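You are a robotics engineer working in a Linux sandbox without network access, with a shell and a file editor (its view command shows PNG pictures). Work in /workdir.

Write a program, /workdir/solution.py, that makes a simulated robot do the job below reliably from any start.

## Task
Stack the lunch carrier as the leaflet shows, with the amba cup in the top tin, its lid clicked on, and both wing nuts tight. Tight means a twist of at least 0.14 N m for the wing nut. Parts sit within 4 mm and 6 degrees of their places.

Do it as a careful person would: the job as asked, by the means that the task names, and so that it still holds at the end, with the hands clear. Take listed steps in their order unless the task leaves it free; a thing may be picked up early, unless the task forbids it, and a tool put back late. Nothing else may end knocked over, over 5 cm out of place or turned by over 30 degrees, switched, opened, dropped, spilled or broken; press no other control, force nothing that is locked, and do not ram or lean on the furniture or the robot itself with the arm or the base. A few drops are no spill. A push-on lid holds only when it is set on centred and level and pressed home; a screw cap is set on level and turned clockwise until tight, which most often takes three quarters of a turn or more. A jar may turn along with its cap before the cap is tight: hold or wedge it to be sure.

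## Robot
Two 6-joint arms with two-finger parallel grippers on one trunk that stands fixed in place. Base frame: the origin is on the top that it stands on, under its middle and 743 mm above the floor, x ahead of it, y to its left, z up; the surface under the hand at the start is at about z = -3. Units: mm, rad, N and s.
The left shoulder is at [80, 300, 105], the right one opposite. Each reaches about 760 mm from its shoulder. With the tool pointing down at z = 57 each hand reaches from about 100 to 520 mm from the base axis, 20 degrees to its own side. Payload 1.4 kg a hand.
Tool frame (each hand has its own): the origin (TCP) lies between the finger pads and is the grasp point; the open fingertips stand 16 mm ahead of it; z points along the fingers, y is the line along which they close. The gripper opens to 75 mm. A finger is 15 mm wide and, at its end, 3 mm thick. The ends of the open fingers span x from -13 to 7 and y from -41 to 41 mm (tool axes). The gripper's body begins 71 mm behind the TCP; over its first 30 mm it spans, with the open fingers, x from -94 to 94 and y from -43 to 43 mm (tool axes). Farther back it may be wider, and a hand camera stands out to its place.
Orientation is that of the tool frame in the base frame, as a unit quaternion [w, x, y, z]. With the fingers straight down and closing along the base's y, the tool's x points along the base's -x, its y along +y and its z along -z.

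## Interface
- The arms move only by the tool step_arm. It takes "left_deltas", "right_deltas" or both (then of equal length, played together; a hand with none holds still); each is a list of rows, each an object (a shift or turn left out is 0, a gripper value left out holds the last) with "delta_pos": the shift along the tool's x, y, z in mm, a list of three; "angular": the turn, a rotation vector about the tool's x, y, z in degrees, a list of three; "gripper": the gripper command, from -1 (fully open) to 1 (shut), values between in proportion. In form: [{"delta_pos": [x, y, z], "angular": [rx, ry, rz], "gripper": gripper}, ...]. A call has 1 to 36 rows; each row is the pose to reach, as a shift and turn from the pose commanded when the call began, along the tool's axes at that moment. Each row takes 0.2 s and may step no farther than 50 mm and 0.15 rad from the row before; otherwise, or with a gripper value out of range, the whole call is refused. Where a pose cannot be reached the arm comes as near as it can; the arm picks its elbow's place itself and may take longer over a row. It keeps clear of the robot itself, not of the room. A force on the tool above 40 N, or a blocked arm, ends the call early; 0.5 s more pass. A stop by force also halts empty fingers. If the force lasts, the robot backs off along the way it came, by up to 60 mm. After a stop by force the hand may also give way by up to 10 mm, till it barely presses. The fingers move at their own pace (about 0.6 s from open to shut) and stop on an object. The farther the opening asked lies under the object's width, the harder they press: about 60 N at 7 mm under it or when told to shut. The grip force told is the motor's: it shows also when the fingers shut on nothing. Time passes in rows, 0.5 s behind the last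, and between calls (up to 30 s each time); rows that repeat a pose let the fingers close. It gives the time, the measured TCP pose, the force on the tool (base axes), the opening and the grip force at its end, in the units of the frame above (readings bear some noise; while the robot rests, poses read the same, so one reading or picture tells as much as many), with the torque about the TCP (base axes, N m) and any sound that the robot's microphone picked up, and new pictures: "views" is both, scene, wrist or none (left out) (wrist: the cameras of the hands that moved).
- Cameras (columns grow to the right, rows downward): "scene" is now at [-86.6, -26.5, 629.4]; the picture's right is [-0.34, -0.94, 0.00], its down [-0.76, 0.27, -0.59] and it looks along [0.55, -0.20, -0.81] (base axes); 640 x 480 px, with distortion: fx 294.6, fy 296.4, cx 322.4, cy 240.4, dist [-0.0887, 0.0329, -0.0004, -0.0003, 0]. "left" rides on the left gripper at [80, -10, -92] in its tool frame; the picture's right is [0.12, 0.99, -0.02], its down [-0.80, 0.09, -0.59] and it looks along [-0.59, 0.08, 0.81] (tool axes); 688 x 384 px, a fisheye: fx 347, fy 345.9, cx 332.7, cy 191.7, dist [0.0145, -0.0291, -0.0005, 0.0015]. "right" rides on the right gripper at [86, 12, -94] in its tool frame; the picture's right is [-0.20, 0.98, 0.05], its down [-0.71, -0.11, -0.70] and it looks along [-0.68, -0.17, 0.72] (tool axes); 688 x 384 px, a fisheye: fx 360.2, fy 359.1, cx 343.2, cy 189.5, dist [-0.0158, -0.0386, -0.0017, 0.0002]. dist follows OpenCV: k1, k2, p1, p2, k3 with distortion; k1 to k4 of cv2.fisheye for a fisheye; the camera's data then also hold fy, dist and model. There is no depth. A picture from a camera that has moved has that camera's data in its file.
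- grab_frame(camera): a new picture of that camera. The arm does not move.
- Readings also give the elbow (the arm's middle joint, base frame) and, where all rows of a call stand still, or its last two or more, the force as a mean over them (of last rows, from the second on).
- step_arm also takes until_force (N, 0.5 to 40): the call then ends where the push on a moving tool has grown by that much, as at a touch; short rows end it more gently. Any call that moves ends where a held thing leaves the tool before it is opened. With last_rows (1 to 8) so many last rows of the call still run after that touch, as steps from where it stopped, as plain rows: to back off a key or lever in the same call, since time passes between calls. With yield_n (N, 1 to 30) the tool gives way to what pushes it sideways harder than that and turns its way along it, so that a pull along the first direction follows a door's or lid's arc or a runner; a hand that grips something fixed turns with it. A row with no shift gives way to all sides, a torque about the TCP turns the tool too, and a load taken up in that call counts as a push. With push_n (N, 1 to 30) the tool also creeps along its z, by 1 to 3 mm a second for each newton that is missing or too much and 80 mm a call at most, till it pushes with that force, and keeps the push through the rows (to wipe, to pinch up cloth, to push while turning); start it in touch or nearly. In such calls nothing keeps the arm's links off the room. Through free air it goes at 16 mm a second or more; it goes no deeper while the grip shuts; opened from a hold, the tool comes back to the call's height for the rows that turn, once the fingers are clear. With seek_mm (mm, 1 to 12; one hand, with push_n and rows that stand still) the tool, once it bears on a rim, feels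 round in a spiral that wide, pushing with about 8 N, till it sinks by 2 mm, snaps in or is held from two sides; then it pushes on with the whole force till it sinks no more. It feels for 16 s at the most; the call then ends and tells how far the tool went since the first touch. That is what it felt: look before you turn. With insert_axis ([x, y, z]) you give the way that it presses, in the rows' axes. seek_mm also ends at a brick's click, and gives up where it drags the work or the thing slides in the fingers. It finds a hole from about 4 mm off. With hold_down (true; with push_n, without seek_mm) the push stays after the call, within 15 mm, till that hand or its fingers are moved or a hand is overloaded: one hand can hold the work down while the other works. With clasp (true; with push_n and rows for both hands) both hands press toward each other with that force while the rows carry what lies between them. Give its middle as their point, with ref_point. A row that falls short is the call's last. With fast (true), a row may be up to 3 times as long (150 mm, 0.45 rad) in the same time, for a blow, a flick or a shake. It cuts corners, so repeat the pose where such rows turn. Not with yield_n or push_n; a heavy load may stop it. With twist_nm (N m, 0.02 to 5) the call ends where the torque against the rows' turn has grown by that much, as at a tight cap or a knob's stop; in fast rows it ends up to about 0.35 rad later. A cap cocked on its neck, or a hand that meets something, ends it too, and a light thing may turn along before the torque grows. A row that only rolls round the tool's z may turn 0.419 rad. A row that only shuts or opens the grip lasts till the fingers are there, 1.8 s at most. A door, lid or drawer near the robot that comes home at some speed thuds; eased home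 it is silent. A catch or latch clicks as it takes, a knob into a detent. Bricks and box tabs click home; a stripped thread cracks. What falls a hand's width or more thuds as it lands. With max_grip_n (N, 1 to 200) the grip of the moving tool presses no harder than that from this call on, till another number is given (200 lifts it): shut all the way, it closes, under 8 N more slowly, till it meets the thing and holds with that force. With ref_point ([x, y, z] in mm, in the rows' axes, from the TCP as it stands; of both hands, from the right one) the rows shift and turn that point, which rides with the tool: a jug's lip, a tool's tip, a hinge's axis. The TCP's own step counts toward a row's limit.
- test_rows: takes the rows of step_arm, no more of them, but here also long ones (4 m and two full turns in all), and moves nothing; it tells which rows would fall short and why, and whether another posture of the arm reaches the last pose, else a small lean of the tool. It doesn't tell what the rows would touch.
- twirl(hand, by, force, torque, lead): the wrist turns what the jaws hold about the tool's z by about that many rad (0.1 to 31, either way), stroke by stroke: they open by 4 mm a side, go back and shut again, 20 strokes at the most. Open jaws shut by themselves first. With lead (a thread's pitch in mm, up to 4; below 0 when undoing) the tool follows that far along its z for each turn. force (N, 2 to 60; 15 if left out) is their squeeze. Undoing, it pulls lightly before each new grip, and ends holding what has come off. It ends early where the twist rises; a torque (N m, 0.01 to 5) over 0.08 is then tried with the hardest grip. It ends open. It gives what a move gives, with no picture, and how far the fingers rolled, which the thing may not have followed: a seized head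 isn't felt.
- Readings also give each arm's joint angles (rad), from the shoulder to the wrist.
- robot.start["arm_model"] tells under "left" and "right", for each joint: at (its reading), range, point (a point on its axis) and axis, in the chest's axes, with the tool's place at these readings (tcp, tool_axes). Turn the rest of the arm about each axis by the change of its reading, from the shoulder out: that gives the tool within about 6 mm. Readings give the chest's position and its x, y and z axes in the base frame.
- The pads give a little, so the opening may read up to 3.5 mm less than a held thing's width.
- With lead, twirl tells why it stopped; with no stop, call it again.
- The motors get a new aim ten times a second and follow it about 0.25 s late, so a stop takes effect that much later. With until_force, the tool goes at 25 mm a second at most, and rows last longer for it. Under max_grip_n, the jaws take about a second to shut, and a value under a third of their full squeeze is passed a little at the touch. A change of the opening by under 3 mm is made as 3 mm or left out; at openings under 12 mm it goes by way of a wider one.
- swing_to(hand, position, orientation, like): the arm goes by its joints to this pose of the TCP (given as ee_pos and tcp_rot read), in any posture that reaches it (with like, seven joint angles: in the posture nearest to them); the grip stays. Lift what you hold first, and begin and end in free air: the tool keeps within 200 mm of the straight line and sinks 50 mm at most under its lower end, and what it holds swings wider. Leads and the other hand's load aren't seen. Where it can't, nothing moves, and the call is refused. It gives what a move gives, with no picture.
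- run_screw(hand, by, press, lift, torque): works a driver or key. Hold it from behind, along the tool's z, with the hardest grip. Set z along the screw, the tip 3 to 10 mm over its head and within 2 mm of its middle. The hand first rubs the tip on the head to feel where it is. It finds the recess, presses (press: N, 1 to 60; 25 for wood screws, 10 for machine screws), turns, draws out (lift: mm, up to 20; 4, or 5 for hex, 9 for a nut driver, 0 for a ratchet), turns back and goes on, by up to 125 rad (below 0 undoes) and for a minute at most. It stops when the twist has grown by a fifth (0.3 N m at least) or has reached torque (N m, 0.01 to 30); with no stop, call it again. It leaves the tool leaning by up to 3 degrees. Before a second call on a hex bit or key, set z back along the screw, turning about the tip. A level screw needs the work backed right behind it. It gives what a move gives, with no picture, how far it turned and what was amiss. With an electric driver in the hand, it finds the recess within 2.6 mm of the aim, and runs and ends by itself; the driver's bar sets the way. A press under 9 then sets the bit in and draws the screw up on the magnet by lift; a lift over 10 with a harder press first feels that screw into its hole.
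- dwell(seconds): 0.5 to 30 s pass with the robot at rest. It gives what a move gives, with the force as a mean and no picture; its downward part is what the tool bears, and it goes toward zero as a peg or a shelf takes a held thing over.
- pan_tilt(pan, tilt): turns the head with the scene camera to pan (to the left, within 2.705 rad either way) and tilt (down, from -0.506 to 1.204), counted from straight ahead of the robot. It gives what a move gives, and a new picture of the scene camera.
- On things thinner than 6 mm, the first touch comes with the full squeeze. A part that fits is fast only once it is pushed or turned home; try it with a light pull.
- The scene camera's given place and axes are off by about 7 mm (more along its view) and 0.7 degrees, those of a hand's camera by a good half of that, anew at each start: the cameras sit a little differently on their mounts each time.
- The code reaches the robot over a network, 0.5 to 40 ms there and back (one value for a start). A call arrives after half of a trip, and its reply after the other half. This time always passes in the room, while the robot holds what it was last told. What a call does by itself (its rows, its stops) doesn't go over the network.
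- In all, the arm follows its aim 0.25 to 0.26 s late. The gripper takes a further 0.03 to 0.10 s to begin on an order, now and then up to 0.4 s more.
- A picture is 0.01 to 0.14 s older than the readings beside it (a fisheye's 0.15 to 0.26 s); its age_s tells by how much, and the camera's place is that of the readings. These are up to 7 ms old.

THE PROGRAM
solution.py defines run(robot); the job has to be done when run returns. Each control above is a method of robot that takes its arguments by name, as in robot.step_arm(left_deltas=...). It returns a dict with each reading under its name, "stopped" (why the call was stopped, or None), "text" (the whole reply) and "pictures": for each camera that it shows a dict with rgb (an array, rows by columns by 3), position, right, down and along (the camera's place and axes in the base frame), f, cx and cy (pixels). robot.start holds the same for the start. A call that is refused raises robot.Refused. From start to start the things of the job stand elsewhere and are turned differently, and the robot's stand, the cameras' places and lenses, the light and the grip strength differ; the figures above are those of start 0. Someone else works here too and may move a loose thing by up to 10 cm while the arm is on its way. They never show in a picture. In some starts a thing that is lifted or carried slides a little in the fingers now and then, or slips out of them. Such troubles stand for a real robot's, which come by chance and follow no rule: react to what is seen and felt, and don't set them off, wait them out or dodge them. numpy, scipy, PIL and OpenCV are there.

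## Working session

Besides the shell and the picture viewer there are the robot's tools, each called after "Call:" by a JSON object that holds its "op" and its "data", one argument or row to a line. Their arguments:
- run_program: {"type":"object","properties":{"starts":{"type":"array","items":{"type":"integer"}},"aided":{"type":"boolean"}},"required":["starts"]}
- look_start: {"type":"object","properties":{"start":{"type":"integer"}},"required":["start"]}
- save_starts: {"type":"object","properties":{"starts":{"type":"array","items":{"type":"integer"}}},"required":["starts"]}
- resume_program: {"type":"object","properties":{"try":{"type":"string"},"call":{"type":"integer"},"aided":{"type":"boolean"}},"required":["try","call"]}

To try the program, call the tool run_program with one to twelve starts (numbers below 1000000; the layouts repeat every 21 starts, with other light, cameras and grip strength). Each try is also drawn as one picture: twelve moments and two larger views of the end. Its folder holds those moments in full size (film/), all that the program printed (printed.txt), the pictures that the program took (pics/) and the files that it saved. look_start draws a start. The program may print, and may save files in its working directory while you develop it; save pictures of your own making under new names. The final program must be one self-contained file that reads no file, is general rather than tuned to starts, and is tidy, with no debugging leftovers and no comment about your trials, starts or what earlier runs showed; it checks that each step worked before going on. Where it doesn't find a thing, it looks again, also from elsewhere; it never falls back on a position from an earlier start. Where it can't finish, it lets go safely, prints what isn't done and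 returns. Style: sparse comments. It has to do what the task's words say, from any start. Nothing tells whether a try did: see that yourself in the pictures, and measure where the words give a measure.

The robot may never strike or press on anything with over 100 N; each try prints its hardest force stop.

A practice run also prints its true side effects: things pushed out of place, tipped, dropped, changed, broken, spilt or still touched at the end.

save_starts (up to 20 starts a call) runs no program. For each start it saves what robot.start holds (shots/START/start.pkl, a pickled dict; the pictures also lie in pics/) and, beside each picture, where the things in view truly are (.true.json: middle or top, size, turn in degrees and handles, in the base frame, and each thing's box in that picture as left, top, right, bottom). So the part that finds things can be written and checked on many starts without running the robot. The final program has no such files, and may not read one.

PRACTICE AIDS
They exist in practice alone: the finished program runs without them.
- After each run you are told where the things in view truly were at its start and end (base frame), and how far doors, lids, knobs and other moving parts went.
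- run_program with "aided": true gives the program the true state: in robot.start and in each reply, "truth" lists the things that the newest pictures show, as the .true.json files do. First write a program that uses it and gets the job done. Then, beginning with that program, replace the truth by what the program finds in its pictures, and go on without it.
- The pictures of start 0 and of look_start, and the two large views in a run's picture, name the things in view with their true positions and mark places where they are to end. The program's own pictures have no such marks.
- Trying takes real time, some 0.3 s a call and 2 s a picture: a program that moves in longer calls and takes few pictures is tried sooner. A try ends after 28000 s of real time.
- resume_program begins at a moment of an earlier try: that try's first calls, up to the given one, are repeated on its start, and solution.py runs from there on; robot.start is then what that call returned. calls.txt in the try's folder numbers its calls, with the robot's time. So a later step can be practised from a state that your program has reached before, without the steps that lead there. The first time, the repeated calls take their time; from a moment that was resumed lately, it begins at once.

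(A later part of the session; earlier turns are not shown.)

```bash
cd /workdir; cat src/5_plan.py src/6_rig.py
```

```text
# Room to move

OPEN = 75.0
MUST_STAY_LEVEL = TINS + ("cup", "frame")


class Trouble(Exception):
    """A step that did not go as planned."""


class Lost(Trouble):
    """A part that is not where it was thought to be."""


class NoWay(Trouble):
    """A move that was not begun, as there is no room for it."""


def balls(a, b, count, radius):
    return np.c_[np.linspace(a, b, count), np.full(count, radius)]


FINGER = np.vstack([balls((7 - r, r, z), (max(z - 21, -85) + r, r, z), count, r) for z, r, count in (
    (14.5, 1.5, 3), (9, 2, 3), (2, 2.7, 3), (-8, 3.7, 4), (-20, 5, 4), (-33, 7.3, 4), (-47, 10, 4), (-60, 12, 4))])
PALM = np.vstack([balls((-80, y, -80), (-4, y, -80), 5, 12) for y in (-31, 0, 31)] + [
    balls((-84, 0, -100), (-44, 0, -100), 2, 16), balls((-44, 0, -110), (-44, 0, -185), 4, 34)])
LIMBS = (balls((0, 0, 70), (0, 0, 264), 5, 48), balls((10, 0, 45), (245, 0, 60), 6, 46),
         balls((28, 0, -30), (60, 0, -74), 2, 36))
TRUNK = np.vstack([balls((-62, 0, 20), (-90, 0, 620), 12, 70), balls((0, 0, 105), (0, 0, 155), 2, (50, 63))]
                  + [balls((60, y, 10), (60, y, 105), 2, 66) for y in (300, -300)]
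                  + [balls((x, y - 75, -5), (x, y + 75, -5), 5, 40) for x in (45, 75) for y in (300, -300)])


class Space:
    WIDEST_BOARD = 445

    def __init__(self, world):
        self.world, self.board, self.rng = world, None, np.random.default_rng(0)
        self.sides, self.bench = (-640.0, 640.0), (-330.0, 330.0)

    def widen(self):
        """The table is sure to reach as far as the arms' feet and the tins; other work may stand beyond the parts."""
        across = {name: self.world.pose(name)[1, 3] for name in self.world.parent}
        sides = [*self.sides, *(y + np.sign(y) * 110 for y in across.values())]
        bench = [*self.bench, *(across.get(name, 0) for name in TINS)]
        self.sides, self.bench = (min(sides), max(sides)), (min(bench), max(bench))

    def hand_balls(self, hand, gap):
        mount = self.world.mount[hand]
        camera = apply(mount, (0, 0, -13))
        fingers = [(FINGER + (0, gap / 2, 0, 0)) * (1, s, 1, 1) for s in (1, -1)]
        out = np.vstack([*fingers, PALM, balls((-10, 0, -120), camera, 6, 9), [*camera, 21]])
        out[:, 3] += 0.03 * norm(out[:, :3] - 16 * UP)
        return out

    def arm_balls(self, hand, q, gap=None):
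        frames = self.world.stand(hand) @ links(hand, q + self.world.joint_error(hand, q))
        groups = [*zip(frames, LIMBS), (frames[-1], self.hand_balls(hand, self.world.gap[hand] if gap is None else gap))]
        return (np.concatenate([apply(frame, group[:, :3]) for frame, group in groups], -2),
                np.concatenate([group[:, 3] for _, group in groups]), frames[-1])

    def distance(self, points, skip=(), moved=None, table=True):
        """From points to the nearest part or piece of furniture; moved gives other poses for parts."""
        world, flat = self.world, points.reshape(-1, 3)
        x, y, z = flat.T
        beyond = np.maximum(np.min([y - self.sides[0], self.sides[1] - y], 0), z - 300)
        far = np.minimum(np.min([z - world.table + (4 if table else 100), 790 - x, beyond], 0), 100)
        for name in world.parent.keys() - set(skip):
            local = apply(inv(moved[name] if moved and name in moved else world.pose(name)), flat) / world.scale
            shell = PARTS[name].shell
            near = np.nonzero(((local > shell.min(0) - 90) & (local < shell.max(0) + 90)).all(-1))[0]
            far[near] = np.minimum(far[near], PARTS[name].distance(local[near]) * world.scale)
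        if self.board:
            place, half = self.board
            x, y, z = apply(inv(place), flat).T
            far = np.minimum(far, np.max([np.abs(x) - half, (0.59 * z - y) / 1.16 - 8, y - 205, z - 290], 0))
        return far.reshape(points.shape[:-1])

    def clearance(self, hand, q, gap=None, skip=(), moved=None, cargo=True, other=None):
        """The least gap round the arm and its load, for each posture; other: where the other arm will be."""
        world, name = self.world, self.world.held(hand)
        points, radii, tool = self.arm_balls(hand, q, gap)
        if name and cargo:
            shell = apply(tool @ world.relative(name, hand), PARTS[name].shell * world.scale)
            points, radii = np.concatenate([points, shell], -2), np.r_[radii, np.ones(shell.shape[-2])]
        far = self.distance(points, (*skip, name), moved)
        partner = OTHER[hand]
        beside, size, _ = self.arm_balls(partner, np.reshape(world.q[partner] if other is None else other, (-1, 6)))
        big = size > 9
        robot = np.vstack([np.c_[beside[:, big].reshape(-1, 3), np.tile(size[big] + 32, len(beside))], TRUNK])
        squares = (points ** 2).sum(-1)[..., None] + (robot[:, :3] ** 2).sum(-1) - 2 * points @ robot[:, :3].T
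        body = (np.sqrt(np.abs(squares)) - robot[:, 3]).min(-1)
        body[..., :3] = 100
        return (np.minimum(far, body) - radii).min(-1)

    def fits(self, hand, tools, room=0.12, **options):
        """Clearance at each tool pose; very low where the joints have no room."""
        q = self.world.joints(hand, tools)
        ok = joint_room(q) > room
        out = np.full(ok.shape, -1e3)
        if ok.any():
            out[ok] = np.concatenate([self.clearance(hand, part, **options)
                                      for part in np.array_split(q[ok], ok.sum() // 200 + 1)])
        return out

    def find_board(self):
        """Fit the leaflet's foot line; its ends may be hidden, but no part lies under it."""
        points = self.world.board_points[:, :2]
        if len(points) < 20:
            return
        a, b = points[self.rng.integers(len(points), size=(2, 300))]
        across = (b - a)[:, ::-1] * (1, -1) / (norm(b - a)[:, None] + 1e-9)
        inside = (np.abs(((points - a[:, None]) * across[:, None]).sum(-1)) < 12) & (norm(b - a) > 40)[:, None]
        points = points[inside[inside.sum(-1).argmax()]]
        if len(points) < 20:
            return
        middle = points.mean(0)
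        back = np.linalg.svd(points - middle, full_matrices=False)[2][1]
        place = pose((*middle, self.world.table), rot(2, bearing(back * np.sign(back @ middle)) - np.pi / 2))
        low, high = np.percentile((points - middle) @ place[:2, 0], (0.5, 99.5))
        hidden = max(self.WIDEST_BOARD - (high - low), 0) + 8
        x, y, _ = apply(inv(place), np.reshape([self.world.pose(name)[:3, 3] for name in self.world.parent], (-1, 3))).T
        low, high = (end + s * np.clip(np.min(s * (x - end) - 42, where=(y > -25) & (s * x > 0), initial=hidden), 5, hidden)
                     for end, s in ((low, -1), (high, 1)))
        self.board = place @ pose(((low + high) / 2, 0, 0)), (high - low) / 2

    def route(self, hand, goal, gap=None, margin=22):
        """The legs of a way to the goal, as postures: trees grow from both ends until they meet."""
        world, name, rng = self.world, self.world.held(hand), self.rng
        ends = np.array([world.q[hand], goal])
        if joint_room(goal) < 0:
            raise NoWay("out of reach")
        gap = max(world.gap[hand], gap or 0)
        least, tools = self.clearance(hand, ends, gap) - 2, world.tool(hand, ends)
        level = name in MUST_STAY_LEVEL
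        room = min(0.06, joint_room(ends).min() - 0.01)

        def free(q):
            gone = norm(apply(fk(hand, q)[:, None] - fk(hand, ends), PALM[::4, :3] * (1, 3, 1) + 80 * UP)).max(-1)
            need = np.minimum(margin, (least + gone / 9).min(-1))
            ok = joint_room(q) > room
            if ok.any():
                ok[ok] = self.clearance(hand, q[ok], gap) >= need[ok]
            return ok

        def line(a, b):
            q = np.linspace(a, b, int(np.abs(a - b).max() / 0.03) + 3)
            if not level:
                return q
            path = fk(hand, q)
            up = path[:, 2, :3]
            return ik(hand, path @ pose(r=turn(np.cross(np.linspace(up[0], up[-1], len(q)), up))))

        def grow(tree, target):
            branch = min(tree, key=lambda path: norm((path[-1] - target) * (2, 2, 2, 1, 1, 0.6)) * rng.uniform(1, 3))
            postures = line(branch[-1], target)
            ok = free(postures)
            if ok.all() or ok.argmin() > 2:
                tree.append(branch + [target if ok.all() else postures[ok.argmin() * 3 // 4]])
            return ok.all()

        def targets():
            yield ends[0]
            for lift in (25, 50, 100, 180):
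                yield from world.joints(hand, raised(lift) @ tools[::-1])
            for reach in (0.4, 0.7, 1, 1, 1.5, 1.5):
                size = reach * rng.random((500, 1))
                step = size * rng.normal(size=(500, 6)) * spread(130, (0, 0, 1) if level else (0.5, 0.5, 1))
                step[:, 2] += 100 * size[:, 0]
                swing = pose(arm_base(hand)) @ spun(size[:, 0] * rng.normal(size=500)) @ pose(-arm_base(hand))
                tries = world.joints(hand, swing @ shifted(tools[rng.integers(2, size=500)], step))
                yield from tries[free(tries)][:50]

        trees = [[ends[0]]], [[ends[1]]]
        for count, target in enumerate(targets()):
            if joint_room(target) > room:
                grow(trees[count % 2], target)
                if grow(trees[1 - count % 2], trees[count % 2][-1][-1]):
                    break
        else:
            if margin > 10:
                return self.route(hand, goal, gap, 10)
            raise NoWay("no free way for the %s arm" % hand)
        corners = trees[0][-1] + trees[1][-1][::-1]
        path, legs = np.vstack([line(a, b) for a, b in zip(corners, corners[1:])]), []
        while len(path) > 1:
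            far = next((i for i in range(len(path) - 1, 4, -4) if free(line(path[0], path[i])).all()), 0)
            legs.append(line(path[0], path[far]) if far else path[:5])
            path = path[far or 4:]
        return legs

    def viewpoints(self, hand, points, distance, elevation, across=None, other=None):
        """Tool poses, best first, from which the hand's camera sees the points, if possible at right angles to across."""
        world, rng, count = self.world, self.rng, 30000
        points = np.reshape(points, (-1, 3))
        far = distance * rng.uniform(1, 1.6, count) ** 2
        slope = np.minimum(rng.uniform(elevation[0] - 0.2, elevation[1] + 0.3, count), 1.5)
        axes = aim(rng.uniform(-np.pi, np.pi, count), np.pi / 2 - slope)
        eyes = pose(points.mean(0) - axes[..., 2] * far[:, None], axes @ rot(2, rng.uniform(-np.pi, np.pi, count))
                    @ rot(0, rng.uniform(-0.32, -0.08, count)) @ rot(1, rng.uniform(-0.3, 0.3, count)))
        tools = eyes @ inv(world.camera(hand)) @ world.pose(hand)
        q = world.joints(hand, tools)
        cost = 2 * far / distance + 0.3 * norm(q - world.q[hand]) + 8 * np.abs(slope - np.clip(slope, *elevation))
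        if across is not None:
            cost += 4 * (axes[..., 2] @ across / norm(across)) ** 2
        cost += 20 * (~world.lens[hand].shows(apply(inv(eyes), points), 50)).mean(-1)
        within, best = np.nonzero(joint_room(q) > 0.12)[0], []
        for batch in np.array_split(within[np.argsort(cost[within])], 16):
            best += [*batch[self.fits(hand, tools[batch], gap=OPEN, other=other) > 24]]
            if len(best) > 120:
                break
        best, partner = np.array(best, int), OTHER[hand]
        screens, size, _ = self.arm_balls(partner, world.q[partner] if other is None else other[0])
        eye = eyes[best, None, None, :3, 3]
        rays = eye + (1 - np.geomspace(0.03, 0.9, 24))[:, None] * (points[:, None] - eye)
        hidden = ((norm(rays[..., None, :] - screens) < size + 2).any(-1)
                  | (self.distance(rays, (world.held(partner), "frame")) < 0)).any(-1)
        return tools[best[np.argsort(cost[best] + 10 * hidden.mean(-1))]]

# Moving the arms

def parked(hand):
    return pose((250, 480 * SIDE[hand], 230), aim(0.75 * SIDE[hand], 0.6))


def as_rows(start, tools):
    steps = step_between(pose(), inv(start) @ tools)
    return [{"delta_pos": step[:3].tolist(), "angular": np.degrees(step[3:]).tolist()} for step in steps]


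class Rig:
    FRICTION = np.array([4, 13, 14, 14, 13, 12]) * 1e-3
    STIFFNESS = np.array([80, 80, 80, 40, 10, 10.0])
    JUMP = np.array([2.5, 3.5, 2.5, 2.2, 2.2, 3]) * 1e-3
    SUBSETS = (np.arange(64)[:, None] >> np.arange(6)) & 1

    def __init__(self, robot):
        self.robot, self.world, self.reply = robot, World(robot.start), robot.start
        self.space = Space(self.world)
        self.command = {hand: fk(hand, self.world.q[hand]) for hand in SIDE}
        self.lead = {hand: np.outer((-1, 1), self.FRICTION) for hand in SIDE}
        self.adrift, self.sounds = set(SIDE), ""

    def note(self, reply):
        self.reply = reply
        self.world.read(reply)
        self.sounds += "".join(line for line in reply["text"].splitlines() if line.startswith("heard"))
        return reply

    def heard(self, *words):
        return any(word in self.sounds for word in words)

    def look(self, *cameras):
        """Take pictures; tells how much of each part they showed."""
        views = [self.world.see(camera, self.robot.grab_frame(camera=camera)["pictures"][camera]) for camera in cameras]
        return {name: sum(view[name] for view in views) for name in PARTS}

    def gaze(self, pan, tilt):
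        reply = self.robot.pan_tilt(pan=float(np.clip(pan, -2.7, 2.7)), tilt=float(np.clip(tilt, 0.3, 1.2)))
        return self.world.see("scene", self.note(reply)["pictures"]["scene"])

    def face(self, point):
        way = point - self.world.head[:3, 3]
        return self.gaze(bearing(way), np.arctan2(-way[2], norm(way[:2])))

    def anchor(self, hand):
        """Command the pose outright: rows count from the commanded pose, which is unknown at first and after a stop."""
        q = self.world.q[hand]
        tool = self.command[hand] = fk(hand, q - self.sag(hand, q))
        orientation = np.roll(Rotation.from_matrix(tool[:3, :3]).as_quat(), 1)
        self.adrift.add(hand)
        with suppress(self.robot.Refused):
            if not self.note(self.robot.swing_to(hand=hand, position=tool[:3, 3].tolist(), orientation=orientation.tolist(),
                                                 like=list(self.reply[hand + "_joint angles"])))["stopped"]:
                self.adrift.remove(hand)

    def sag(self, hand, q):
        return gravity(hand, q, self.world.load(hand))[1] / self.STIFFNESS

    def send(self, hand, postures, gap=None, **options):
        tools = [self.command[hand]]
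        if np.isnan(postures).any():
            raise Trouble("out of reach")
        for tool in fk(hand, np.clip(postures, JOINT_LOW + 0.01, JOINT_HIGH - 0.01)):
            tools += [*straight(tools[-1], tool, 48, 0.145)]
        for first in range(1, len(tools), 36):
            part = np.array(tools[first:first + 36])
            rows = as_rows(self.command[hand], part)
            if gap is not None:
                rows[0]["gripper"] = float(np.clip(1 - 2 * gap / OPEN, -1, 1))
            reply = self.note(self.robot.step_arm(**{hand + "_deltas": rows}, **options))
            self.command[hand] = part[-1]
            if reply["stopped"] or "out of reach" in reply["text"]:
                self.anchor(hand)
                raise Trouble(reply["stopped"] or "the %s arm fell short" % hand)
        return self.reply

    def follow(self, hand, postures, rest=2, learn=False, **options):
        """Pass through these readings, commanding each joint ahead by what its friction takes."""
        start, lead = self.world.q[hand], self.lead[hand]
        way, reached = np.zeros(postures.shape), start
        for i, posture in enumerate(postures):
            way[i] = np.sign(posture - reached) * (np.abs(posture - reached) > 0.0015)
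            reached = np.where(way[i] != 0, posture, reached)
        commands = postures - self.sag(hand, postures) + lead.mean(0) + way * (lead[1] - lead[0]) / 2
        reply = self.send(hand, np.vstack([commands] + [commands[-1]] * rest), **options)
        if learn:
            short = np.clip(postures[-1] - self.world.q[hand], -0.012, 0.012)
            stuck = np.abs(self.world.q[hand] - start) < 0.3 * np.abs(postures[-1] - start)
            short = np.where(stuck & (way[-1] != 0), way[-1] * np.maximum(np.abs(short), 0.004), short)
            lead += short * np.where(way[-1] == [[-1], [1]], 0.6, 0.25 * (way[-1] != 0))
            lead.clip(np.outer((-2.3, -0.3), self.FRICTION), np.outer((0.3, 2.3), self.FRICTION), lead)
        return reply

    def past_slack(self, hand, postures):
        """The readings that bring the links where these would without the gears' play."""
        world = self.world
        steps = postures - world.q[hand]
        play = np.maximum(world.x[world.slot[hand, "play"]], 0)
        return postures + play * (world.slack[hand] * np.abs(np.clip(steps / 0.002, -1, 1)) + np.clip(steps / 0.002, -1, 1))

    def slide(self, hand, tool, mm=12, rad=0.07, learn=False, start=None):
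        postures = self.world.joints(hand, straight(self.world.pose(hand) if start is None else start, tool, mm, rad))
        if joint_room(postures).min() < -0.02:
            raise Trouble("out of reach")
        return self.follow(hand, self.past_slack(hand, postures), learn=learn)

    def nudge(self, hand, step, point, tolerance):
        """Make a small step about the point with as few joints as will do, since each one moves by jerks."""
        if norm(step[:3]) > 25:
            raise Trouble("things lie otherwise than expected")
        q = self.world.q[hand]
        jac, wish = self.world.jacobian(hand, point) / tolerance[:, None], step / tolerance
        used = jac * self.SUBSETS[:, None]
        moves = np.linalg.solve(used.swapaxes(1, 2) @ used + 100 * np.eye(6), (wish @ used)[..., None])[..., 0]
        cost = norm(wish - moves @ jac.T) ** 2 + self.SUBSETS @ (norm(jac.T) * self.JUMP) ** 2
        move = moves[1 + cost[1:].argmin()]
        move = np.sign(move) * np.clip(np.abs(move), 0.002, 0.1)
        return self.follow(hand, self.past_slack(hand, q + move[None]), learn=True)

    def push(self, hand, force):
        """Bear on what the fingertips touch, by commanding each joint beyond it as far as its stiffness needs."""
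        q = self.world.q[hand]
        torques = jacobian(hand, q, apply(fk(hand, q), 16 * UP))[:3].T @ force / 1e3
        goal = q + torques / self.STIFFNESS + np.tanh(torques / self.STIFFNESS / 0.02) * self.FRICTION
        return self.send(hand, np.vstack([np.linspace(ik(hand, self.command[hand]), goal, 4)[1:], goal, goal]))

    def travel(self, hand, tool, gap=None, rest=3, **options):
        pace, postures = 0.7 if self.world.held(hand) else 1.0, []
        for leg in self.space.route(hand, self.world.joints(hand, tool), gap, **options):
            tools = fk(hand, leg)
            steps = step_between(tools[:-1], tools[1:])
            rows = np.max([norm(steps[:, :3]) / 42, norm(steps[:, 3:]) / 0.13,
                           np.abs(np.diff(leg, axis=0)).max(-1) / 0.16], 0).cumsum() / pace
            marks = np.r_[np.arange(1, rows[-1] - 0.5), max(rows[-1] - 0.3, rows[-1] / 2), rows[-1]]
            postures += zip(*(np.interp(marks, np.r_[0, rows], joint) for joint in leg.T))
        self.follow(hand, np.array(postures), rest, gap=gap)
        if hand in self.adrift:
            self.anchor(hand)

    def go_and_see(self, hand, points, *view):
        for tool in self.space.viewpoints(hand, points, *view)[:15:5]:
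            with suppress(NoWay):
                return self.travel(hand, tool, OPEN)
        raise NoWay("no place to look from")

    def jaws(self, hand, gap, **options):
        self.send(hand, ik(hand, self.command[hand])[None].repeat(2, 0), gap, **options)
        return self.world.gap[hand]

    def withdraw(self, hand, direction, distance=40):
        """Go straight that way, as far as there is room."""
        tool = self.world.pose(hand)
        path = straight(tool, pose(direction * max(distance, 0)) @ tool, 5, 1)
        clear = self.space.fits(hand, path, -0.01, cargo=False)
        count = np.argmin([*(clear > np.clip(clear[0], -50, 4) - 6), False])
        if count:
            self.slide(hand, path[count - 1])

    def reaches(self, hand, tool):
        """Ask the robot, which knows its own body best."""
        tool = fk(hand, self.world.joints(hand, tool))
        rows = as_rows(self.command[hand], pose(-10 * tool[:3, 3] / norm(tool[:3, 3])) @ tool[None])
        return "no clear posture" not in self.robot.test_rows(**{hand + "_deltas": rows})["text"]

    def park(self, hand):
        if norm((parked(hand) - self.world.pose(hand))[:3, 3]) > 40:
            self.travel(hand, parked(hand), rest=1)

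    def park_both(self):
        with suppress(Trouble):
            self.park("left")
        self.park("right")
        self.park("left")
```

```bash
cd /workdir; cat src/7_grips.py src/8_handling.py
```

```text
# Grips

BEST_GRIP = 33
SWEET_SPOT = np.array([320.0, 0.0])


class Grip:
    """Tool poses on a part, as (way of holding, turn by which the part looks the same)."""

    def __init__(self, ways, turns, width, spare, force, seat_turns=None):
        self.place, self.axes, self.depth, self.cost = (np.array(column, float) for column in zip(*ways))
        self.turns, self.seat_turns = (spun(np.arange(n) * 2 * np.pi / n) for n in (turns, seat_turns or turns))
        self.width, self.spare, self.force = width, spare, force

    def tools(self, scale, seated=False):
        return (self.seat_turns if seated else self.turns) @ (pose(self.place * scale, self.axes) @ raised(-self.depth))[:, None]


def round_grip(z, width, force):
    ways = [((0, 0, z), aim(0, lean), 11, 4 * abs(lean - 0.35)) for lean in np.linspace(0, 0.84, 12)]
    return Grip(ways, 24, width, 18, force)


TIN_GRIP = Grip([(rot(2, side * angle) @ (0, side * TIN_RADIUS, 42), aim(side * angle, lean), 10, 6 * abs(lean - 0.5))
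                 for side in (1, -1) for angle in np.arange(-1.0, 1.05, 0.2) for lean in np.arange(0.35, 1.05, 0.13)],
                2, 3, 22, 200)
BY_THE_WINGS = [((0, 0, WING_Z), aim(np.pi / 2, side * lean), 12.5, 3 * abs(lean - 1.45))
                for side in (1, -1) for lean in np.arange(0.4, 2.35, 0.1)]
BY_THE_ENDS = [((0, 0, 10), rot(0, -np.pi / 2) @ aim(side + slant, lean), 12.5, 4 + 4 * abs(slant) + lean)
               for side in (0, np.pi) for slant in np.linspace(-0.8, 0.8, 5) for lean in np.linspace(0, 0.76, 7)]
NUT_GRIP = Grip(BY_THE_WINGS + BY_THE_ENDS, 2, 32, 16, 40, 36)
GRIPS = {
    "frame": Grip([((ROD_X, 0, z), aim(heading, lean), 4, abs(lean - 1.2) + z / 100) for z in (85, 130, 175)
                   for heading in (1.3, 1.6, 1.9, -1.3, -1.6, -1.9) for lean in (1.05, 1.2, 1.35)], 2, 5.6, 34, 200),
    **dict.fromkeys(TINS, TIN_GRIP), **dict.fromkeys(NUTS, NUT_GRIP),
    "cup": round_grip(20, 42, 25), "cap": round_grip(7.5, 49, 20), "lid": round_grip(23, 25, 200),
    "handle": Grip([((0, 0, GRIP_Z), rot(1, tilt) @ aim(np.pi / 2, lean), 6, 3 * abs(lean - 0.6) + 4 * abs(tilt))
                    for lean in np.arange(0.2, 1.0, 0.1) for tilt in np.linspace(-0.4, 0.4, 5)], 2, 16, 24, 200),
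}
EAR_GRIP = Grip([((-ROD_X, 0, PLATE_TOP + level * TIN_PITCH + EAR_Z), aim(heading, lean), 10,
                  4 * abs(heading) + 4 * abs(lean - 1.2) + level)
                 for level in (2, 3) for heading in np.linspace(-0.3, 0.3, 5) for lean in np.arange(0.9, 1.5, 0.1)],
                1, 23, 22, 200)

Seat = namedtuple("Seat", "base x z entry")
SEATS = {  # on which part each one ends, where, and the height at which it first meets its guide
    **{name: Seat("frame", 0, PLATE_TOP + i * TIN_PITCH, ROD_TOP - EAR_Z + EAR_HALF) for i, name in enumerate(TINS)},
    "cup": Seat("cream", 0, 7, 14), "cap": Seat("cup", 0, 21, 27), "lid": Seat("cream", 0, 41, 46),
    "handle": Seat("frame", 0, 203, ROD_TOP),
    NUTS[0]: Seat("frame", ROD_X, 214.5, ROD_TOP), NUTS[1]: Seat("frame", -ROD_X, 214.5, ROD_TOP),
}

# Finding, taking and setting down

class Handler:
    def __init__(self, robot):
        self.rig = Rig(robot)
        self.world, self.space = self.rig.world, self.rig.space
        self.failed = []

    def sweep(self, pans=(-1.15, -0.4, 0.4, 1.15), tilt=0.95):
        """Look over the table with the head; tells how well each part was seen at best."""
        views = [self.rig.gaze(pan, tilt) for pan in pans]
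        self.space.find_board()
        self.space.widen()
        return {name: max(view[name] for view in views) for name in PARTS}

    def survey(self):
        self.sweep()
        for hand in SIDE:
            self.rig.anchor(hand)
            self.rig.look(hand)
        self.rig.park_both()
        self.sweep()

    def inspect(self, point, distance, elevation=(0.9, 1.45)):
        hand = nearer_hand(point)
        self.rig.park(OTHER[hand])
        self.rig.go_and_see(hand, point, distance, elevation)
        return self.rig.look(hand)

    def search(self, name):
        """Find a loose part anew: with the head, else with the hands from where it was last seen outward."""
        world = self.world
        last = world.pose(name)[:2, 3] if name in world.parent else np.array([300.0, 0.0])
        self.rig.park_both()
        world.forget(name)
        if self.sweep(np.linspace(-1.3, 1.3, 5) + self.space.rng.uniform(-0.2, 0.2))[name] > 1.5:
            return
        spots = np.mgrid[130:600:190, -600:601:200].reshape(2, -1).T
        spots = [last, *spots[np.argsort(norm(spots - last))]]
        for _ in range(40):
            if not spots:
                break
            guess = world.pose(name)[:2, 3] if name in world.parent else None
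            with suppress(Trouble):
                if guess is None:
                    self.inspect(np.r_[spots.pop(0), world.table], 280)
                elif self.inspect(np.r_[guess, world.table], 200)[name] > 1.2:
                    return
            if guess is not None:
                world.forget(name)
        raise Trouble("the %s is nowhere to be seen" % name)

    def opening(self, name):
        return GRIPS[name].width * self.world.scale + GRIPS[name].spare

    def holds(self, name, hand):
        width = GRIPS[name].width * self.world.scale
        return (10 if name in NUTS else max(width - 6, 0.7)) < self.world.gap[hand] < width + 4

    def grip_scores(self, name, hand, place, rise=12, seated=False):
        """How good each grip is with the part at this place and up to so much higher; below zero where it will not do."""
        tools = place @ GRIPS[name].tools(self.world.scale, seated)
        away = ik(OTHER[hand], parked(OTHER[hand]))
        lifts = np.linspace(0, rise, int(rise / 50) + 2)
        room = np.min([joint_room(self.world.joints(hand, raised(lift) @ tools)) for lift in lifts], 0)
        score = np.where(room > 0.07, BEST_GRIP + 30 * np.minimum(room - 0.3, 0) - GRIPS[name].cost[:, None], -1e3)
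        for lift in (*lifts, rise + 35):
            ok = score > 0
            clear = self.space.fits(hand, raised(lift) @ tools[ok], 0.03, gap=self.opening(name), moved={name: place}, other=away)
            score[ok] += np.clip(clear - 8, -12, 0) / (3 if lift else 1.5) - 1e3 * (clear < 0) * (lift <= rise)
        return score

    def rise(self, name):
        """How far the part has to rise to come free."""
        return 12 + (self.world.parent[name] != "table" and (SEATS[name].entry - SEATS[name].z) * self.world.scale + 8)

    def misgivings(self, tools):
        """How many grips like these have failed."""
        return sum((norm(tools[..., :3, 3] - bad[:3, 3]) < 25) & ((tools * bad)[..., :3, :3].sum((-1, -2)) > 2.85)
                   for bad in self.failed)

    def take_scores(self, name, hand):
        place = self.world.pose(name)
        tools = place @ GRIPS[name].tools(self.world.scale)
        return self.grip_scores(name, hand, place, self.rise(name)) - 3 * self.misgivings(tools)

    def at_hand(self, name, least=0):
        return any(self.take_scores(name, hand).max() > least for hand in SIDE)

    def close_in(self, hand, target, cameras):
        rig, world = self.rig, self.world
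        if norm((target() - world.pose(hand))[:3, 3]) > 35:
            raise Trouble("things lie otherwise than expected")
        rig.slide(hand, target(), 5, learn=True)
        for _ in range(4):
            rig.look(*cameras)
            step = step_between(world.pose(hand) @ raised(12), target() @ raised(12))
            if norm(step[:3]) < 1.8:
                break
            rig.nudge(hand, step, apply(world.pose(hand), 12 * UP), spread(1, 0.03))

    def approach(self, name, hand, tool):
        """From where to come to a grip: along the fingers, which keeps the part in view, or else more from above."""
        ways = np.linspace(-tool[:3, 2], UP, 4)
        ways = np.vstack([ways, ways[1] + ring(0.5, 0, 9)[1:]])
        path = pose(np.multiply.outer((15, 30, 45), ways)) @ tool
        clear = np.minimum(self.space.fits(hand, path, 0.03, gap=self.opening(name)).min(0), 8)
        return ways[(clear - 3 * norm(ways - ways[0])).argmax()]

    def pick(self, name, hand, grip):
        rig, world = self.rig, self.world
        planned, rise, loose = world.pose(name) @ grip, self.rise(name), world.parent[name] == "table"

        def target():
            tools = world.pose(name) @ GRIPS[name].turns @ grip
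            return tools[norm(step_between(planned, tools)[:, 3:]).argmin()]

        rig.park(OTHER[hand])
        self.failed.append(planned)
        if not rig.reaches(hand, planned):
            self.failed += [planned] * 3
            raise NoWay("the arm would meet the robot")
        way = self.approach(name, hand, planned)
        rig.travel(hand, pose(45 * way) @ planned, self.opening(name))
        world.doubt(name, on_table(4, 0.05))
        for height in (22, 10, 0):
            if name == "frame":
                rig.face(target()[:3, 3])
            seen, change = rig.look(hand)[name], step_between(planned, target())
            if seen < 0.6 and height == 22:
                raise (Lost if loose else Trouble)("the %s is not to be seen" % name)
            if norm(change[:3]) > 25 or norm(change[3:]) > 0.35:
                raise Trouble("the %s lies otherwise than expected" % name)
            if height:
                rig.slide(hand, pose(height * way) @ target())
        self.close_in(hand, target, (hand,))
        rig.jaws(hand, 0, max_grip_n=GRIPS[name].force)
        if not self.holds(name, hand):
            rig.jaws(hand, self.opening(name))
            world.doubt(name, on_table(8, 0.3))
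            raise Trouble("the fingers missed the %s" % name)
        world.attach(name, hand, spread(3, 0.06))
        rig.look(hand)
        self.failed.pop()
        rig.withdraw(hand, UP, max(rise, 40))
        world.doubt(name, spread(1, 0.03))
        rig.look(hand)
        self.check_hold(name, hand)

    def check_hold(self, name, hand):
        if not self.holds(name, hand):
            raise Trouble("the %s slipped" % name)

    def best_turn(self, name, hand, place, turns, lifts):
        """The turn of the held part at which the arm has most room at this place."""
        tools = place @ turns @ self.world.relative(hand, name)
        room = np.min([joint_room(self.world.joints(hand, raised(lift) @ tools)) for lift in lifts], 0)
        away = ik(OTHER[hand], parked(OTHER[hand]))
        low, high = (self.space.fits(hand, raised(lift) @ tools, 0.03, gap=self.opening(name), cargo=False, other=away)
                     for lift in (0, lifts[-1]))
        score = np.minimum(low, 12) + np.minimum(high, 30) / 3 + 40 * np.minimum(room, 0.3) - 1e3 * (room < 0.03)
        if score.max() < -3:
            raise Trouble("no room to set the %s down" % name)
        return turns[score.argmax()]

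    def bring(self, name, hand, place, **options):
        return self.rig.slide(hand, place @ self.world.relative(hand, name), **options)

    def release(self, name, hand, parent):
        rig, world = self.rig, self.world
        world.attach(name, parent, spread(2, 0.03))
        rig.follow(hand, world.q[hand][None])
        rig.jaws(hand, self.opening(name) - 4)

    def set_down(self, name, hand, place):
        rig, world = self.rig, self.world
        place = place @ self.best_turn(name, hand, place, GRIPS[name].turns, (0, 25))
        rig.travel(hand, raised(25) @ place @ world.relative(hand, name))
        for height in (10, -2):
            world.doubt(name, spread(1.5, 0.04))
            rig.look(hand)
            self.bring(name, hand, raised(height) @ place, mm=max(height, 4))
        self.release(name, hand, "table")
        world.settle(name, 4, 0.1)
        rig.withdraw(hand, -world.pose(hand)[:3, 2] if name == "frame" else UP)
        rig.look(hand)

    def free_places(self, name, centre, count):
        """Resting poses with room round them, at random but mostly near the centre."""
        world, rng, part = self.world, self.space.rng, PARTS[name]
        spots = centre + rng.normal(size=(1500, 2)) * np.linspace(20, 200, 1500)[:, None]
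        places = pose(np.c_[spots, np.full(1500, world.table)], rot(2, rng.uniform(-np.pi, np.pi, 1500))) @ part.rest
        outline = apply(places, part.shell * world.scale) * (1, 1, 0) + (world.table + 8) * UP
        gaps = self.space.distance(outline, (name,), table=False).min(-1)
        bases = np.min([norm(spots - arm_base(hand)[:2]) for hand in SIDE], 0)
        safe = ((spots > (140, self.space.bench[0])) & (spots < (520, self.space.bench[1]))).all(-1)
        return places[(gaps > 35) & (bases > 200) & safe][:count]

    def shift(self, name, places, worth):
        """Carry the part to the best of the places that a hand can bring it to."""
        take = {hand: self.take_scores(name, hand) for hand in SIDE}
        best = 0.0, None
        for i in np.argsort(worth)[::-1]:
            if worth[i] + 2 * BEST_GRIP < best[0]:
                break
            for hand in (hand for hand in SIDE if take[hand].max() > 0):
                scores = take[hand] + self.grip_scores(name, hand, places[i]).max(-1)[:, None] + worth[i]
                if scores.max() > best[0]:
                    best = scores.max(), (hand, np.unravel_index(scores.argmax(), scores.shape), places[i])
        if not best[1]:
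            raise Lost("there is no way to move the %s" % name)
        hand, grip, place = best[1]
        self.pick(name, hand, GRIPS[name].tools(self.world.scale)[grip])
        self.set_down(name, hand, place)

    def drag(self, name):
        """Draw a low part that no grip reaches into the open, with shut fingertips on or behind it."""
        rig, world = self.rig, self.world
        behind, height = (18, 4) if name in NUTS else (-12, 9)
        hand, ways = nearer_hand(world.pose(name)[:3, 3]), ring(1.0, 0, 17)[1:, None]

        def spot():
            return apply(world.pose(name), 8 * UP) * (1, 1, 0) + (world.table + height) * UP

        axes = aim(bearing(spot() - arm_base(hand)), np.arange(0.2, 1.15, 0.04)[:, None], np.array([0, 1.5, -1.5]))
        tips = pose(-behind * ways, axes.reshape(-1, 3, 3)) @ raised(-16)
        clear = np.min([self.space.fits(hand, pose(spot() + step) @ tips, 0.06, gap=0, skip=(name,))
                        for step in (25 * UP, 0 * UP, 45 * ways, 90 * ways)], 0)
        gain = [self.grip_scores(name, hand, pose(90 * way[0]) @ world.pose(name)).max() for way in ways]
        score = np.where(clear > 0, np.minimum(clear, 6) + np.c_[gain], -1)
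        if score.max() < 0:
            raise Lost("the %s is out of reach" % name)
        way, tip = np.unravel_index(score.argmax(), score.shape)

        def target(above):
            return pose(spot() + above * UP) @ tips[way, tip]

        rig.park(OTHER[hand])
        rig.jaws(hand, 0, max_grip_n=20)
        rig.travel(hand, target(25))
        world.doubt(name, on_table(4, 0.05))
        if rig.look(hand)[name] < 0.6:
            raise Lost("the %s is not to be seen" % name)
        self.close_in(hand, partial(target, 12), (hand,))
        start = target(-7)
        rig.slide(hand, start, 4)
        rig.slide(hand, pose(90 * ways[way, 0]) @ start, 6, start=start)
        world.lay(name, world.pose(name)[:3, 3] + 85 * ways[way, 0], bearing(world.pose(name)[:3, 0]), 25, 1)
        rig.withdraw(hand, UP)
        self.inspect(spot(), 200)

    def stage(self, name, later):
        """Move the part to where a hand can take it in a way that suits its seat."""
        if name in NUTS + ("cap",) and not self.at_hand(name):
            return self.drag(name)
        places = self.free_places(name, (300, self.world.pose(name)[1, 3] / 2), 1000)
        places = places[norm(places[:, :2, 3] - SWEET_SPOT) > 190][:60]
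        worth = [max((self.grip_scores(name, hand, place).max(-1) + later[hand]).max() for hand in SIDE)
                 for place in places]
        self.shift(name, places, np.maximum(worth, 10 - norm(places[:, :2, 3] - (300, 0)) / 50))

    def take(self, name, later):
        """Pick the part up, given each hand's scores at the seat for the ways of holding it. Tells the hand."""
        fair = max(scores.max() for scores in later.values()) - 5 - len(self.failed)
        later = {hand: np.where(scores > fair, scores, -1e3) for hand, scores in later.items()}
        for _ in range(6):
            scores = np.array([self.take_scores(name, hand) + later[hand][:, None] for hand in SIDE])
            if scores.max() > 0:
                side, way, spin = np.unravel_index(scores.argmax(), scores.shape)
                hand = list(SIDE)[side]
                self.pick(name, hand, GRIPS[name].tools(self.world.scale)[way, spin])
                return hand
            self.stage(name, later)
        raise Trouble("no grip suits the %s" % name)

    def put_aside(self, name, hand):
        """Set a held part on the table, as near as there is room."""
        world = self.world
        places = self.free_places(name, world.pose(name)[:2, 3], 300)
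        tools = places @ world.relative(hand, name)
        fits = [self.space.fits(hand, raised(lift) @ tools, gap=self.opening(name), cargo=False) for lift in (2, 25)]
        if np.min(fits, 0).max() < 0:
            raise Trouble("no room to put the %s aside" % name)
        self.set_down(name, hand, places[np.argmax(np.min(fits, 0) >= 0)])
```

```bash
cd /workdir; cat src/9_job.py
```

```text
# The job

def awkwardness(site):
    """Under 4 where both hands can build the carrier and turn its nuts."""
    off = (site[..., :2, 3] - SWEET_SPOT) / (35, 50)
    return (off ** 2).sum(-1) + (wrap(bearing(site[..., :3, 0]) - np.pi / 2, np.pi) / 0.3) ** 2


class Job(Handler):
    TIGHT = 0.25
    STROKE_GAP = 44

    def __init__(self, robot):
        super().__init__(robot)
        self.twists, self.steadying = {name: [] for name in NUTS}, None

    def upright(self, name):
        place = self.world.pose(name)
        return pose(place[:3, 3], rot(2, bearing(place[:3, 0])))

    def seat(self, name):
        return pose(np.array([SEATS[name].x, 0, SEATS[name].z]) * self.world.scale)

    def goal(self, name, above=0.0):
        return raised(above) @ self.upright(SEATS[name].base) @ self.seat(name)

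    def entry(self, name):
        return (SEATS[name].entry - SEATS[name].z) * self.world.scale

    def seat_scores(self, name):
        return {hand: self.grip_scores(name, hand, self.goal(name), self.entry(name) + 20, True).max(-1) for hand in SIDE}

    def crowding(self, site):
        """What lies on this site, or so near that no hand could take it from beside the growing stack."""
        world, names = self.world, []
        with world.supposing():
            world.lay("frame", site[:3, 3], bearing(site[:3, 0]), 1, 0.01)
            for name in ("block", *SEATS):
                if name in world.parent:
                    gap = world.gap_between(name, "frame")
                    if gap < 10 or gap < 150 and name in SEATS and not self.at_hand(name, 18):
                        names.append(name)
                if name in SEATS:
                    world.put(name, SEATS[name].base, self.seat(name), spread(1, 0.01))
        return names

    def place_frame(self):
        """Have the frame stand between the arms, a rod toward each; make room there if need be."""
        world = self.world
        x, y, yaw = np.mgrid[270:381:22, -80:81:20, 1.12:2.1:0.225].reshape(3, -1)
        for _ in range(8):
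            sites = pose(np.c_[x, y, np.full(len(x), world.table)], rot(2, yaw))
            gaps = {name: PARTS["frame"].distance(apply(inv(sites) @ world.pose(name), PARTS[name].shell * world.scale)).min(-1)
                    for name in world.parent if name != "frame"}
            loose = [name for name in SEATS if name in gaps and self.at_hand(name, 18)]
            costs = awkwardness(sites) + sum(np.interp(gap, (19, 20, 80), (10, 1.5, 0)) * (1 if name in loose else 20)
                                             for name, gap in gaps.items())
            here, best = self.upright("frame"), costs.argmin()
            stays = awkwardness(here) < 4 and "block" not in self.crowding(here)
            in_the_way = self.crowding(here) if stays else [name for name in gaps if gaps[name][best] < 20]
            in_the_way = [name for name in in_the_way if name in loose]
            if in_the_way:
                self.fetch_away(in_the_way[0])
            elif stays:
                return
            else:
                sites, costs = (table[np.min(list(gaps.values()), 0) >= 20] for table in (sites, costs))
                stops = self.free_places("frame", (SWEET_SPOT + here[:2, 3]) / 2, 150)
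                self.shift("frame", np.vstack([sites, stops]), np.r_[200 - 2 * costs, 100 - awkwardness(stops)])
        raise Trouble("the frame finds no place")

    def fetch_away(self, name):
        self.persist(name, partial(self.stage, name, dict.fromkeys(SIDE, 0)))

    def guides(self, name):
        """The points of a part that have to meet the frame's."""
        if name in TINS + ("handle",):
            z = EAR_Z - EAR_HALF if name in TINS else 0
            return np.array([(ROD_X, 0, z), (-ROD_X, 0, z)]) * self.world.scale
        return np.zeros((1, 3))

    def offsets(self, name, place):
        guides = self.guides(name)
        return min((apply(self.world.pose(name), guides) - apply(place, ends) for ends in (guides, guides[::-1])),
                   key=np.linalg.norm)

    def sits(self, name):
        off = self.offsets(name, self.goal(name))
        return norm(off[:, :2]).max() < 4 and abs(off[:, 2].mean()) < 3.5 and self.world.pose(name)[2, 2] > np.cos(0.1)

    def watch(self, hand, points, tools, elevation):
        """Bring the other hand's camera to bear on the points while this hand passes through the tool poses."""
        helper, world = OTHER[hand], self.world
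        postures = world.joints(hand, tools)
        postures = np.vstack([postures[joint_room(postures) > -0.1], world.q[hand]])
        eye = (tools[0] @ world.mount[hand])[:3, 3]
        with suppress(NoWay):
            self.rig.go_and_see(helper, points, 150, elevation, points.mean(0) - eye, postures)

    def align(self, name, hand, target, within):
        """Look and nudge until the held part's guides stand over their places; target gives the part's pose."""
        rig, world = self.rig, self.world
        centre = pose(self.guides(name).mean(0))
        tolerance = spread((0.5, 0.5, 1.5), (0.03, 0.03, 0.008 if len(self.guides(name)) > 1 else 0.2))
        for attempt in range(14):
            world.doubt(name, spread(0.15, 0.003))
            rig.look(hand, OTHER[hand])
            self.check_hold(name, hand)
            off = self.offsets(name, target())
            if norm(off[:, :2]).max() < within + 0.05 * attempt and np.abs(off[:, 2]).max() < 2.5:
                return
            rig.nudge(hand, step_between(world.pose(name) @ centre, target() @ centre),
                      (world.pose(name) @ centre)[:3, 3], tolerance)

    def present(self, name, hand):
        """Hold the part just over its guides, in view of both hands. Gives its pose at any height over the seat."""
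        rig, world = self.rig, self.world
        entry = self.entry(name)
        spin = self.best_turn(name, hand, self.goal(name), GRIPS[name].seat_turns, (0, entry / 2, entry + 20))

        def target(above):
            return self.goal(name, above) @ spin

        start = entry + (50 if name == "cup" else 20)
        for _ in range(3):
            rig.travel(hand, target(start) @ world.relative(hand, name))
            world.doubt("frame", on_table(3, 0.03))
            world.doubt(name, spread(2, 0.04))
            rig.look("scene", hand)
            self.check_hold(name, hand)
            if norm(self.offsets(name, target(start))).max() < 25:
                break
        tools = np.array([target(z) for z in (entry + 4, start, entry / 2, 0)]) @ world.relative(hand, name)
        elevation = (0.7, 1.2) if name in ("cup", "cap") else (0.15, 0.55)
        self.watch(hand, apply(target(entry), self.guides(name)), tools, elevation)
        world.doubt("frame", on_table(3, 0.03))
        world.doubt(name, spread(2, 0.04))
        rig.look(hand, OTHER[hand])
        self.bring(name, hand, target(entry + 8), mm=6, learn=True)
        return target

    def entered(self, name, hand, mouth):
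        self.world.doubt("frame", spread((0.5, 0.5, 0.1), 0.004))
        self.world.doubt(name, spread(0.5, 0.02))
        self.rig.look(hand, OTHER[hand])
        off = self.offsets(name, mouth())
        return off[:, 2].max() < -min(2.5, self.entry(name) / 2) and norm(off[:, :2]).max() < 4

    def feel_round(self, name, hand, place):
        """Circle a little while bearing lightly on the guides."""
        circle = ring(1.0, 0, 13)[[*range(12)] * 2 + [0]] * np.interp(np.arange(25), (0, 4, 20, 24), (0.5, 1.5, 2.5, 0))[:, None]
        tools = pose(circle) @ place @ self.world.relative(hand, name)
        self.rig.follow(hand, self.world.joints(hand, tools))

    def insert(self, name, hand):
        rig, world = self.rig, self.world
        target, entry = self.present(name, hand), self.entry(name)
        inside = entry - min(7, entry + 2)
        for _ in range(6):
            self.align(name, hand, partial(target, entry + 4), 0.8)
            self.bring(name, hand, target(inside), mm=3)
            if self.entered(name, hand, partial(target, entry)):
                break
            self.feel_round(name, hand, target(inside))
            if self.entered(name, hand, partial(target, entry)):
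                break
            self.bring(name, hand, target(entry + 6), mm=5)
        else:
            raise Trouble("the %s does not go on" % name)
        for height in [*np.arange(entry - 25, 8, -25), 4, -2] if inside > 0 else []:
            if height < inside:
                self.bring(name, hand, target(height), mm=6)
                world.doubt("frame", spread((1, 1, 0.1), (0.005, 0.005, 0.02)))
                world.doubt(name, spread(0.5, 0.02))
                rig.look(hand, OTHER[hand])
        self.release(name, hand, SEATS[name].base)
        world.settle("frame", 2, 0.02)
        if name in NUTS:
            world.thread(name)
        rig.withdraw(hand, UP)
        rig.look(hand, OTHER[hand])

    def stack(self, name):
        world = self.world
        if world.parent[name] != SEATS[name].base or not self.sits(name):
            if name == "cap":
                self.clear_cap()
            hand = self.take(name, self.seat_scores(name))
            self.rig.face(self.goal(name)[:3, 3])
            self.rig.sounds = ""
            self.insert(name, hand)
        if not self.sits(name):
            raise Trouble("the %s does not sit in its place" % name)

    def clear_cap(self):
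        for nut in NUTS:
            if self.world.parent.get(nut) == "table" and self.world.on_cap(apply(self.world.pose(nut), 8 * UP)):
                self.fetch_away(nut)

    def press_cap(self):
        """Press the middle of the cap with the fingertips, harder and harder until it snaps on."""
        rig, world = self.rig, self.world
        headings, leans = np.arange(24) * np.pi / 12, np.arange(0, 0.8, 0.08)[:, None]
        tips = pose(9.4 * world.scale * UP, aim(headings, leans)) @ pose((-4, 0, -16))
        place = world.pose("cap")[:3, 3]
        hand = min(SIDE, key=lambda hand: norm(world.pose(hand)[:3, 3] - place))
        clear = np.min([self.space.fits(hand, pose(place + lift * UP) @ tips, 0.15, gap=14, skip=("cap", "cup"))
                        for lift in (0, 25)], 0)
        tip = tips[np.unravel_index((np.minimum(clear, 10) - 20 * leans).argmax(), clear.shape)]

        def target(above):
            return pose(world.pose("cap")[:3, 3] + above * UP) @ tip

        rig.jaws(hand, 14)
        rig.travel(hand, target(25), margin=8)
        rig.look(hand, OTHER[hand])
        self.close_in(hand, partial(target, 5), (hand, OTHER[hand]))
        rig.slide(hand, target(-2), 3)
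        for force in (8, 14, 20, 26, 32):
            snapped = rig.heard("snap", "click")
            rig.push(hand, -force * UP)
            if snapped:
                break
        rig.follow(hand, world.q[hand][None])
        rig.withdraw(hand, UP)
        world.doubt("cap", spread(2, 0.05))
        rig.look(hand, OTHER[hand])

    def close_cup(self):
        self.stack("cap")
        self.press_cap()
        if not self.rig.heard("snap", "click"):
            raise Trouble("the cap has not clicked on")

    def strokes(self, name, hand):
        """Grips on a nut by lean and by heading in steps of five degrees, and how far each can be turned."""
        headings, leans = -np.arange(72) * np.pi / 36, np.arange(0.4, 0.9, 0.08)[:, None]
        grips = pose(13 * self.world.scale * UP, aim(headings, leans)) @ raised(-9)
        tools = self.upright(name) @ grips
        clear = self.space.fits(hand, tools, 0.07, gap=self.STROKE_GAP, skip=(name,)) > 1
        clear &= joint_room(self.world.joints(hand, raised(16) @ tools)) > 0.02
        return grips, np.cumprod([np.roll(clear, -i, 1) for i in range(25)], 0)[1:].sum(0) * np.pi / 36

    def steady(self, name):
        """Hold the carrier by an ear across from the nut, so that it cannot turn along. Tells the free hand."""
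        rig, world = self.rig, self.world
        rig.park_both()
        hand = nearer_hand((world.pose("frame") - world.pose(name))[:3, 3])
        grips = spun(np.pi * (SEATS[name].x < 0)) @ EAR_GRIP.tools(world.scale)[:, 0]
        gap = EAR_GRIP.width + EAR_GRIP.spare
        clear = np.min([self.space.fits(hand, self.upright("frame") @ grips @ raised(-back), gap=gap) for back in (0, 45)], 0)
        grip = grips[(np.minimum(clear, 3) - EAR_GRIP.cost - self.space.rng.random(len(grips))).argmax()]

        def target(back):
            return self.upright("frame") @ grip @ raised(-back)

        rig.travel(hand, target(45), gap)
        self.watch(hand, target(-10)[None, :3, 3], np.array([target(0)]), (0.3, 0.9))
        for back in (22, 10):
            world.doubt("frame", on_table(2, 0.03))
            rig.look(*SIDE)
            rig.slide(hand, target(back))
        self.close_in(hand, partial(target, 0), SIDE)
        self.steadying = hand
        if not 2 < rig.jaws(hand, 0, max_grip_n=EAR_GRIP.force) < EAR_GRIP.width + 5:
            raise Trouble("the fingers missed the carrier's ear")
        world.doubt("frame", on_table(2, 0.03))
        rig.look(*SIDE)
        rig.go_and_see(OTHER[hand], apply(world.pose(name), 10 * UP), 160, (0.4, 0.8))
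        world.doubt(name, spread((0, 0, 1), (0, 0, 0.3)))
        rig.look(OTHER[hand])
        return OTHER[hand]

    def let_go(self):
        hand, self.steadying = self.steadying, None
        if hand:
            self.rig.jaws(hand, EAR_GRIP.width + EAR_GRIP.spare)
            self.rig.withdraw(hand, -self.world.pose(hand)[:3, 2])
            self.world.settle("frame", 3, 0.04)

    def wind(self, name, hand, axis, angle):
        """Turn the gripped nut clockwise, in steps that shorten as the twist grows. Tells whether it came tight."""
        rig, world, twists = self.rig, self.world, self.twists[name]
        start, done, high = inv(axis) @ world.pose(hand), 0.0, 0
        while done < angle - 0.02 or high:
            limit = self.TIGHT + np.clip(np.median([0.09, *twists]), 0.06, 0.14)
            step = np.clip((limit - max([0, *twists[-2:]])) / 0.6, 0.06, 0.45)
            step = min(step, max(angle - done, 0.04))
            tools = axis @ spun(-np.linspace(done, done + step, int(step / 0.1) + 2)[1:]) @ start
            twists.append(rig.follow(hand, world.joints(hand, tools), rest=3)[hand + "_moment"][2])
            done, high = done + step, (high + 1) * (twists[-1] > limit)
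            if high == 2:
                return True
        return False

    def stroke(self, name, hand):
        """Grip the nut across its wings or its hub and turn it on. Tells whether it came tight."""
        rig, world = self.rig, self.world
        grips, sweeps = (table[:, ::18] for table in self.strokes(name, hand))
        best = np.unravel_index((sweeps - 0.02 * np.arange(len(sweeps))[:, None]).argmax(), sweeps.shape)
        if sweeps[best] < 0.15:
            raise Trouble("no room to turn the %s" % name)
        start = raised(16) @ self.upright(name) @ grips[best]
        rig.travel(hand, start, self.STROKE_GAP, margin=5 if norm((start - world.pose(hand))[:3, 3]) < 25 else 15)
        rig.look(hand)
        self.close_in(hand, lambda: self.upright(name) @ grips[best], (hand,))
        axis = self.upright(name)
        try:
            if rig.jaws(hand, 0, max_grip_n=200) < 7:
                world.doubt(name, spread((0, 0, 1), (0, 0, 0.5)))
                raise Trouble("the fingers missed the %s" % name)
            world.attach(name, hand, spread(1.5, 0.1))
            return self.wind(name, hand, axis, sweeps[best])
        finally:
            world.thread(name)
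            rig.follow(hand, world.q[hand][None])
            rig.jaws(hand, self.STROKE_GAP)
            rig.withdraw(hand, UP, 16)
            world.doubt("frame", spread((2, 2, 0.3), (0.008, 0.008, 0.03)))
            rig.look(*SIDE)

    def tighten(self, name):
        """Run the nut down until two fresh grips in a row find it tight, on the handle."""
        hand, tight = self.steady(name), 0
        for _ in range(45):
            tight = (tight + 1) * self.stroke(name, hand)
            if tight >= 2 and self.world.relative(name, "handle")[2, 3] < 7.5 + tight / 2:
                return self.let_go()
        raise Trouble("the %s does not come tight" % name)

    def recover(self):
        """After trouble: find out what became of a held part, and clear the hands."""
        rig, world = self.rig, self.world
        self.let_go()
        for hand in SIDE:
            name = world.held(hand)
            off = norm((world.pose(name) - self.goal(name))[:2, 3]) if name in SEATS else np.inf
            if name and self.holds(name, hand):
                if off < 40:
                    rig.withdraw(hand, UP, (self.goal(name, self.entry(name) + 20) - world.pose(name))[2, 3])
                rig.park(OTHER[hand])
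                self.put_aside(name, hand)
            elif name:
                if off < 8:
                    world.put(name, SEATS[name].base, self.seat(name), spread(3, (0.05, 0.05, 0.5)))
                else:
                    world.settle(name, 30, 0.5)
                rig.jaws(hand, self.opening(name) - 4)
                rig.withdraw(hand, -world.pose(hand)[:3, 2] if name == "frame" else UP)
        rig.park_both()
        self.sweep()

    def locate(self, name, trouble):
        """Make sure where the part is, before a step and after trouble with it."""
        world = self.world
        if name in world.parent and world.parent[name] != "table":
            if not trouble or self.twists.get(name):
                return
            world.doubt(name, spread(2, 0.05))
            if any(self.inspect(self.goal(name, 15)[:3, 3], far, (0.6, 1.1))[name] > 0.8 for far in (160, 220)):
                return
        elif name in world.parent and not isinstance(trouble, Lost):
            self.rig.face(world.pose(name)[:3, 3])
            return
        self.search(name)

    def persist(self, name, action):
        """Do a step, starting it over from a fresh look where it goes wrong."""
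        trouble, self.failed = None, []
        for _ in range(8):
            try:
                if trouble:
                    self.recover()
                self.locate(name, trouble)
                return action()
            except Trouble as error:
                trouble = error
        raise trouble

    def steps(self):
        yield "standing the frame within reach", "frame", self.place_frame
        for name in SEATS:
            yield "fitting the " + name, name, self.close_cup if name == "cap" else partial(self.stack, name)
            if name in NUTS:
                yield "tightening the " + name, name, partial(self.tighten, name)


def run(robot):
    job = Job(robot)
    steps = list(job.steps())
    try:
        job.survey()
        while steps:
            job.persist(*steps[0][1:])
            steps.pop(0)
    except Trouble as trouble:
        print("Stopped: %s. Not done: %s." % (trouble, ", ".join(step[0] for step in steps)))
    with suppress(Trouble):
        job.recover()
```

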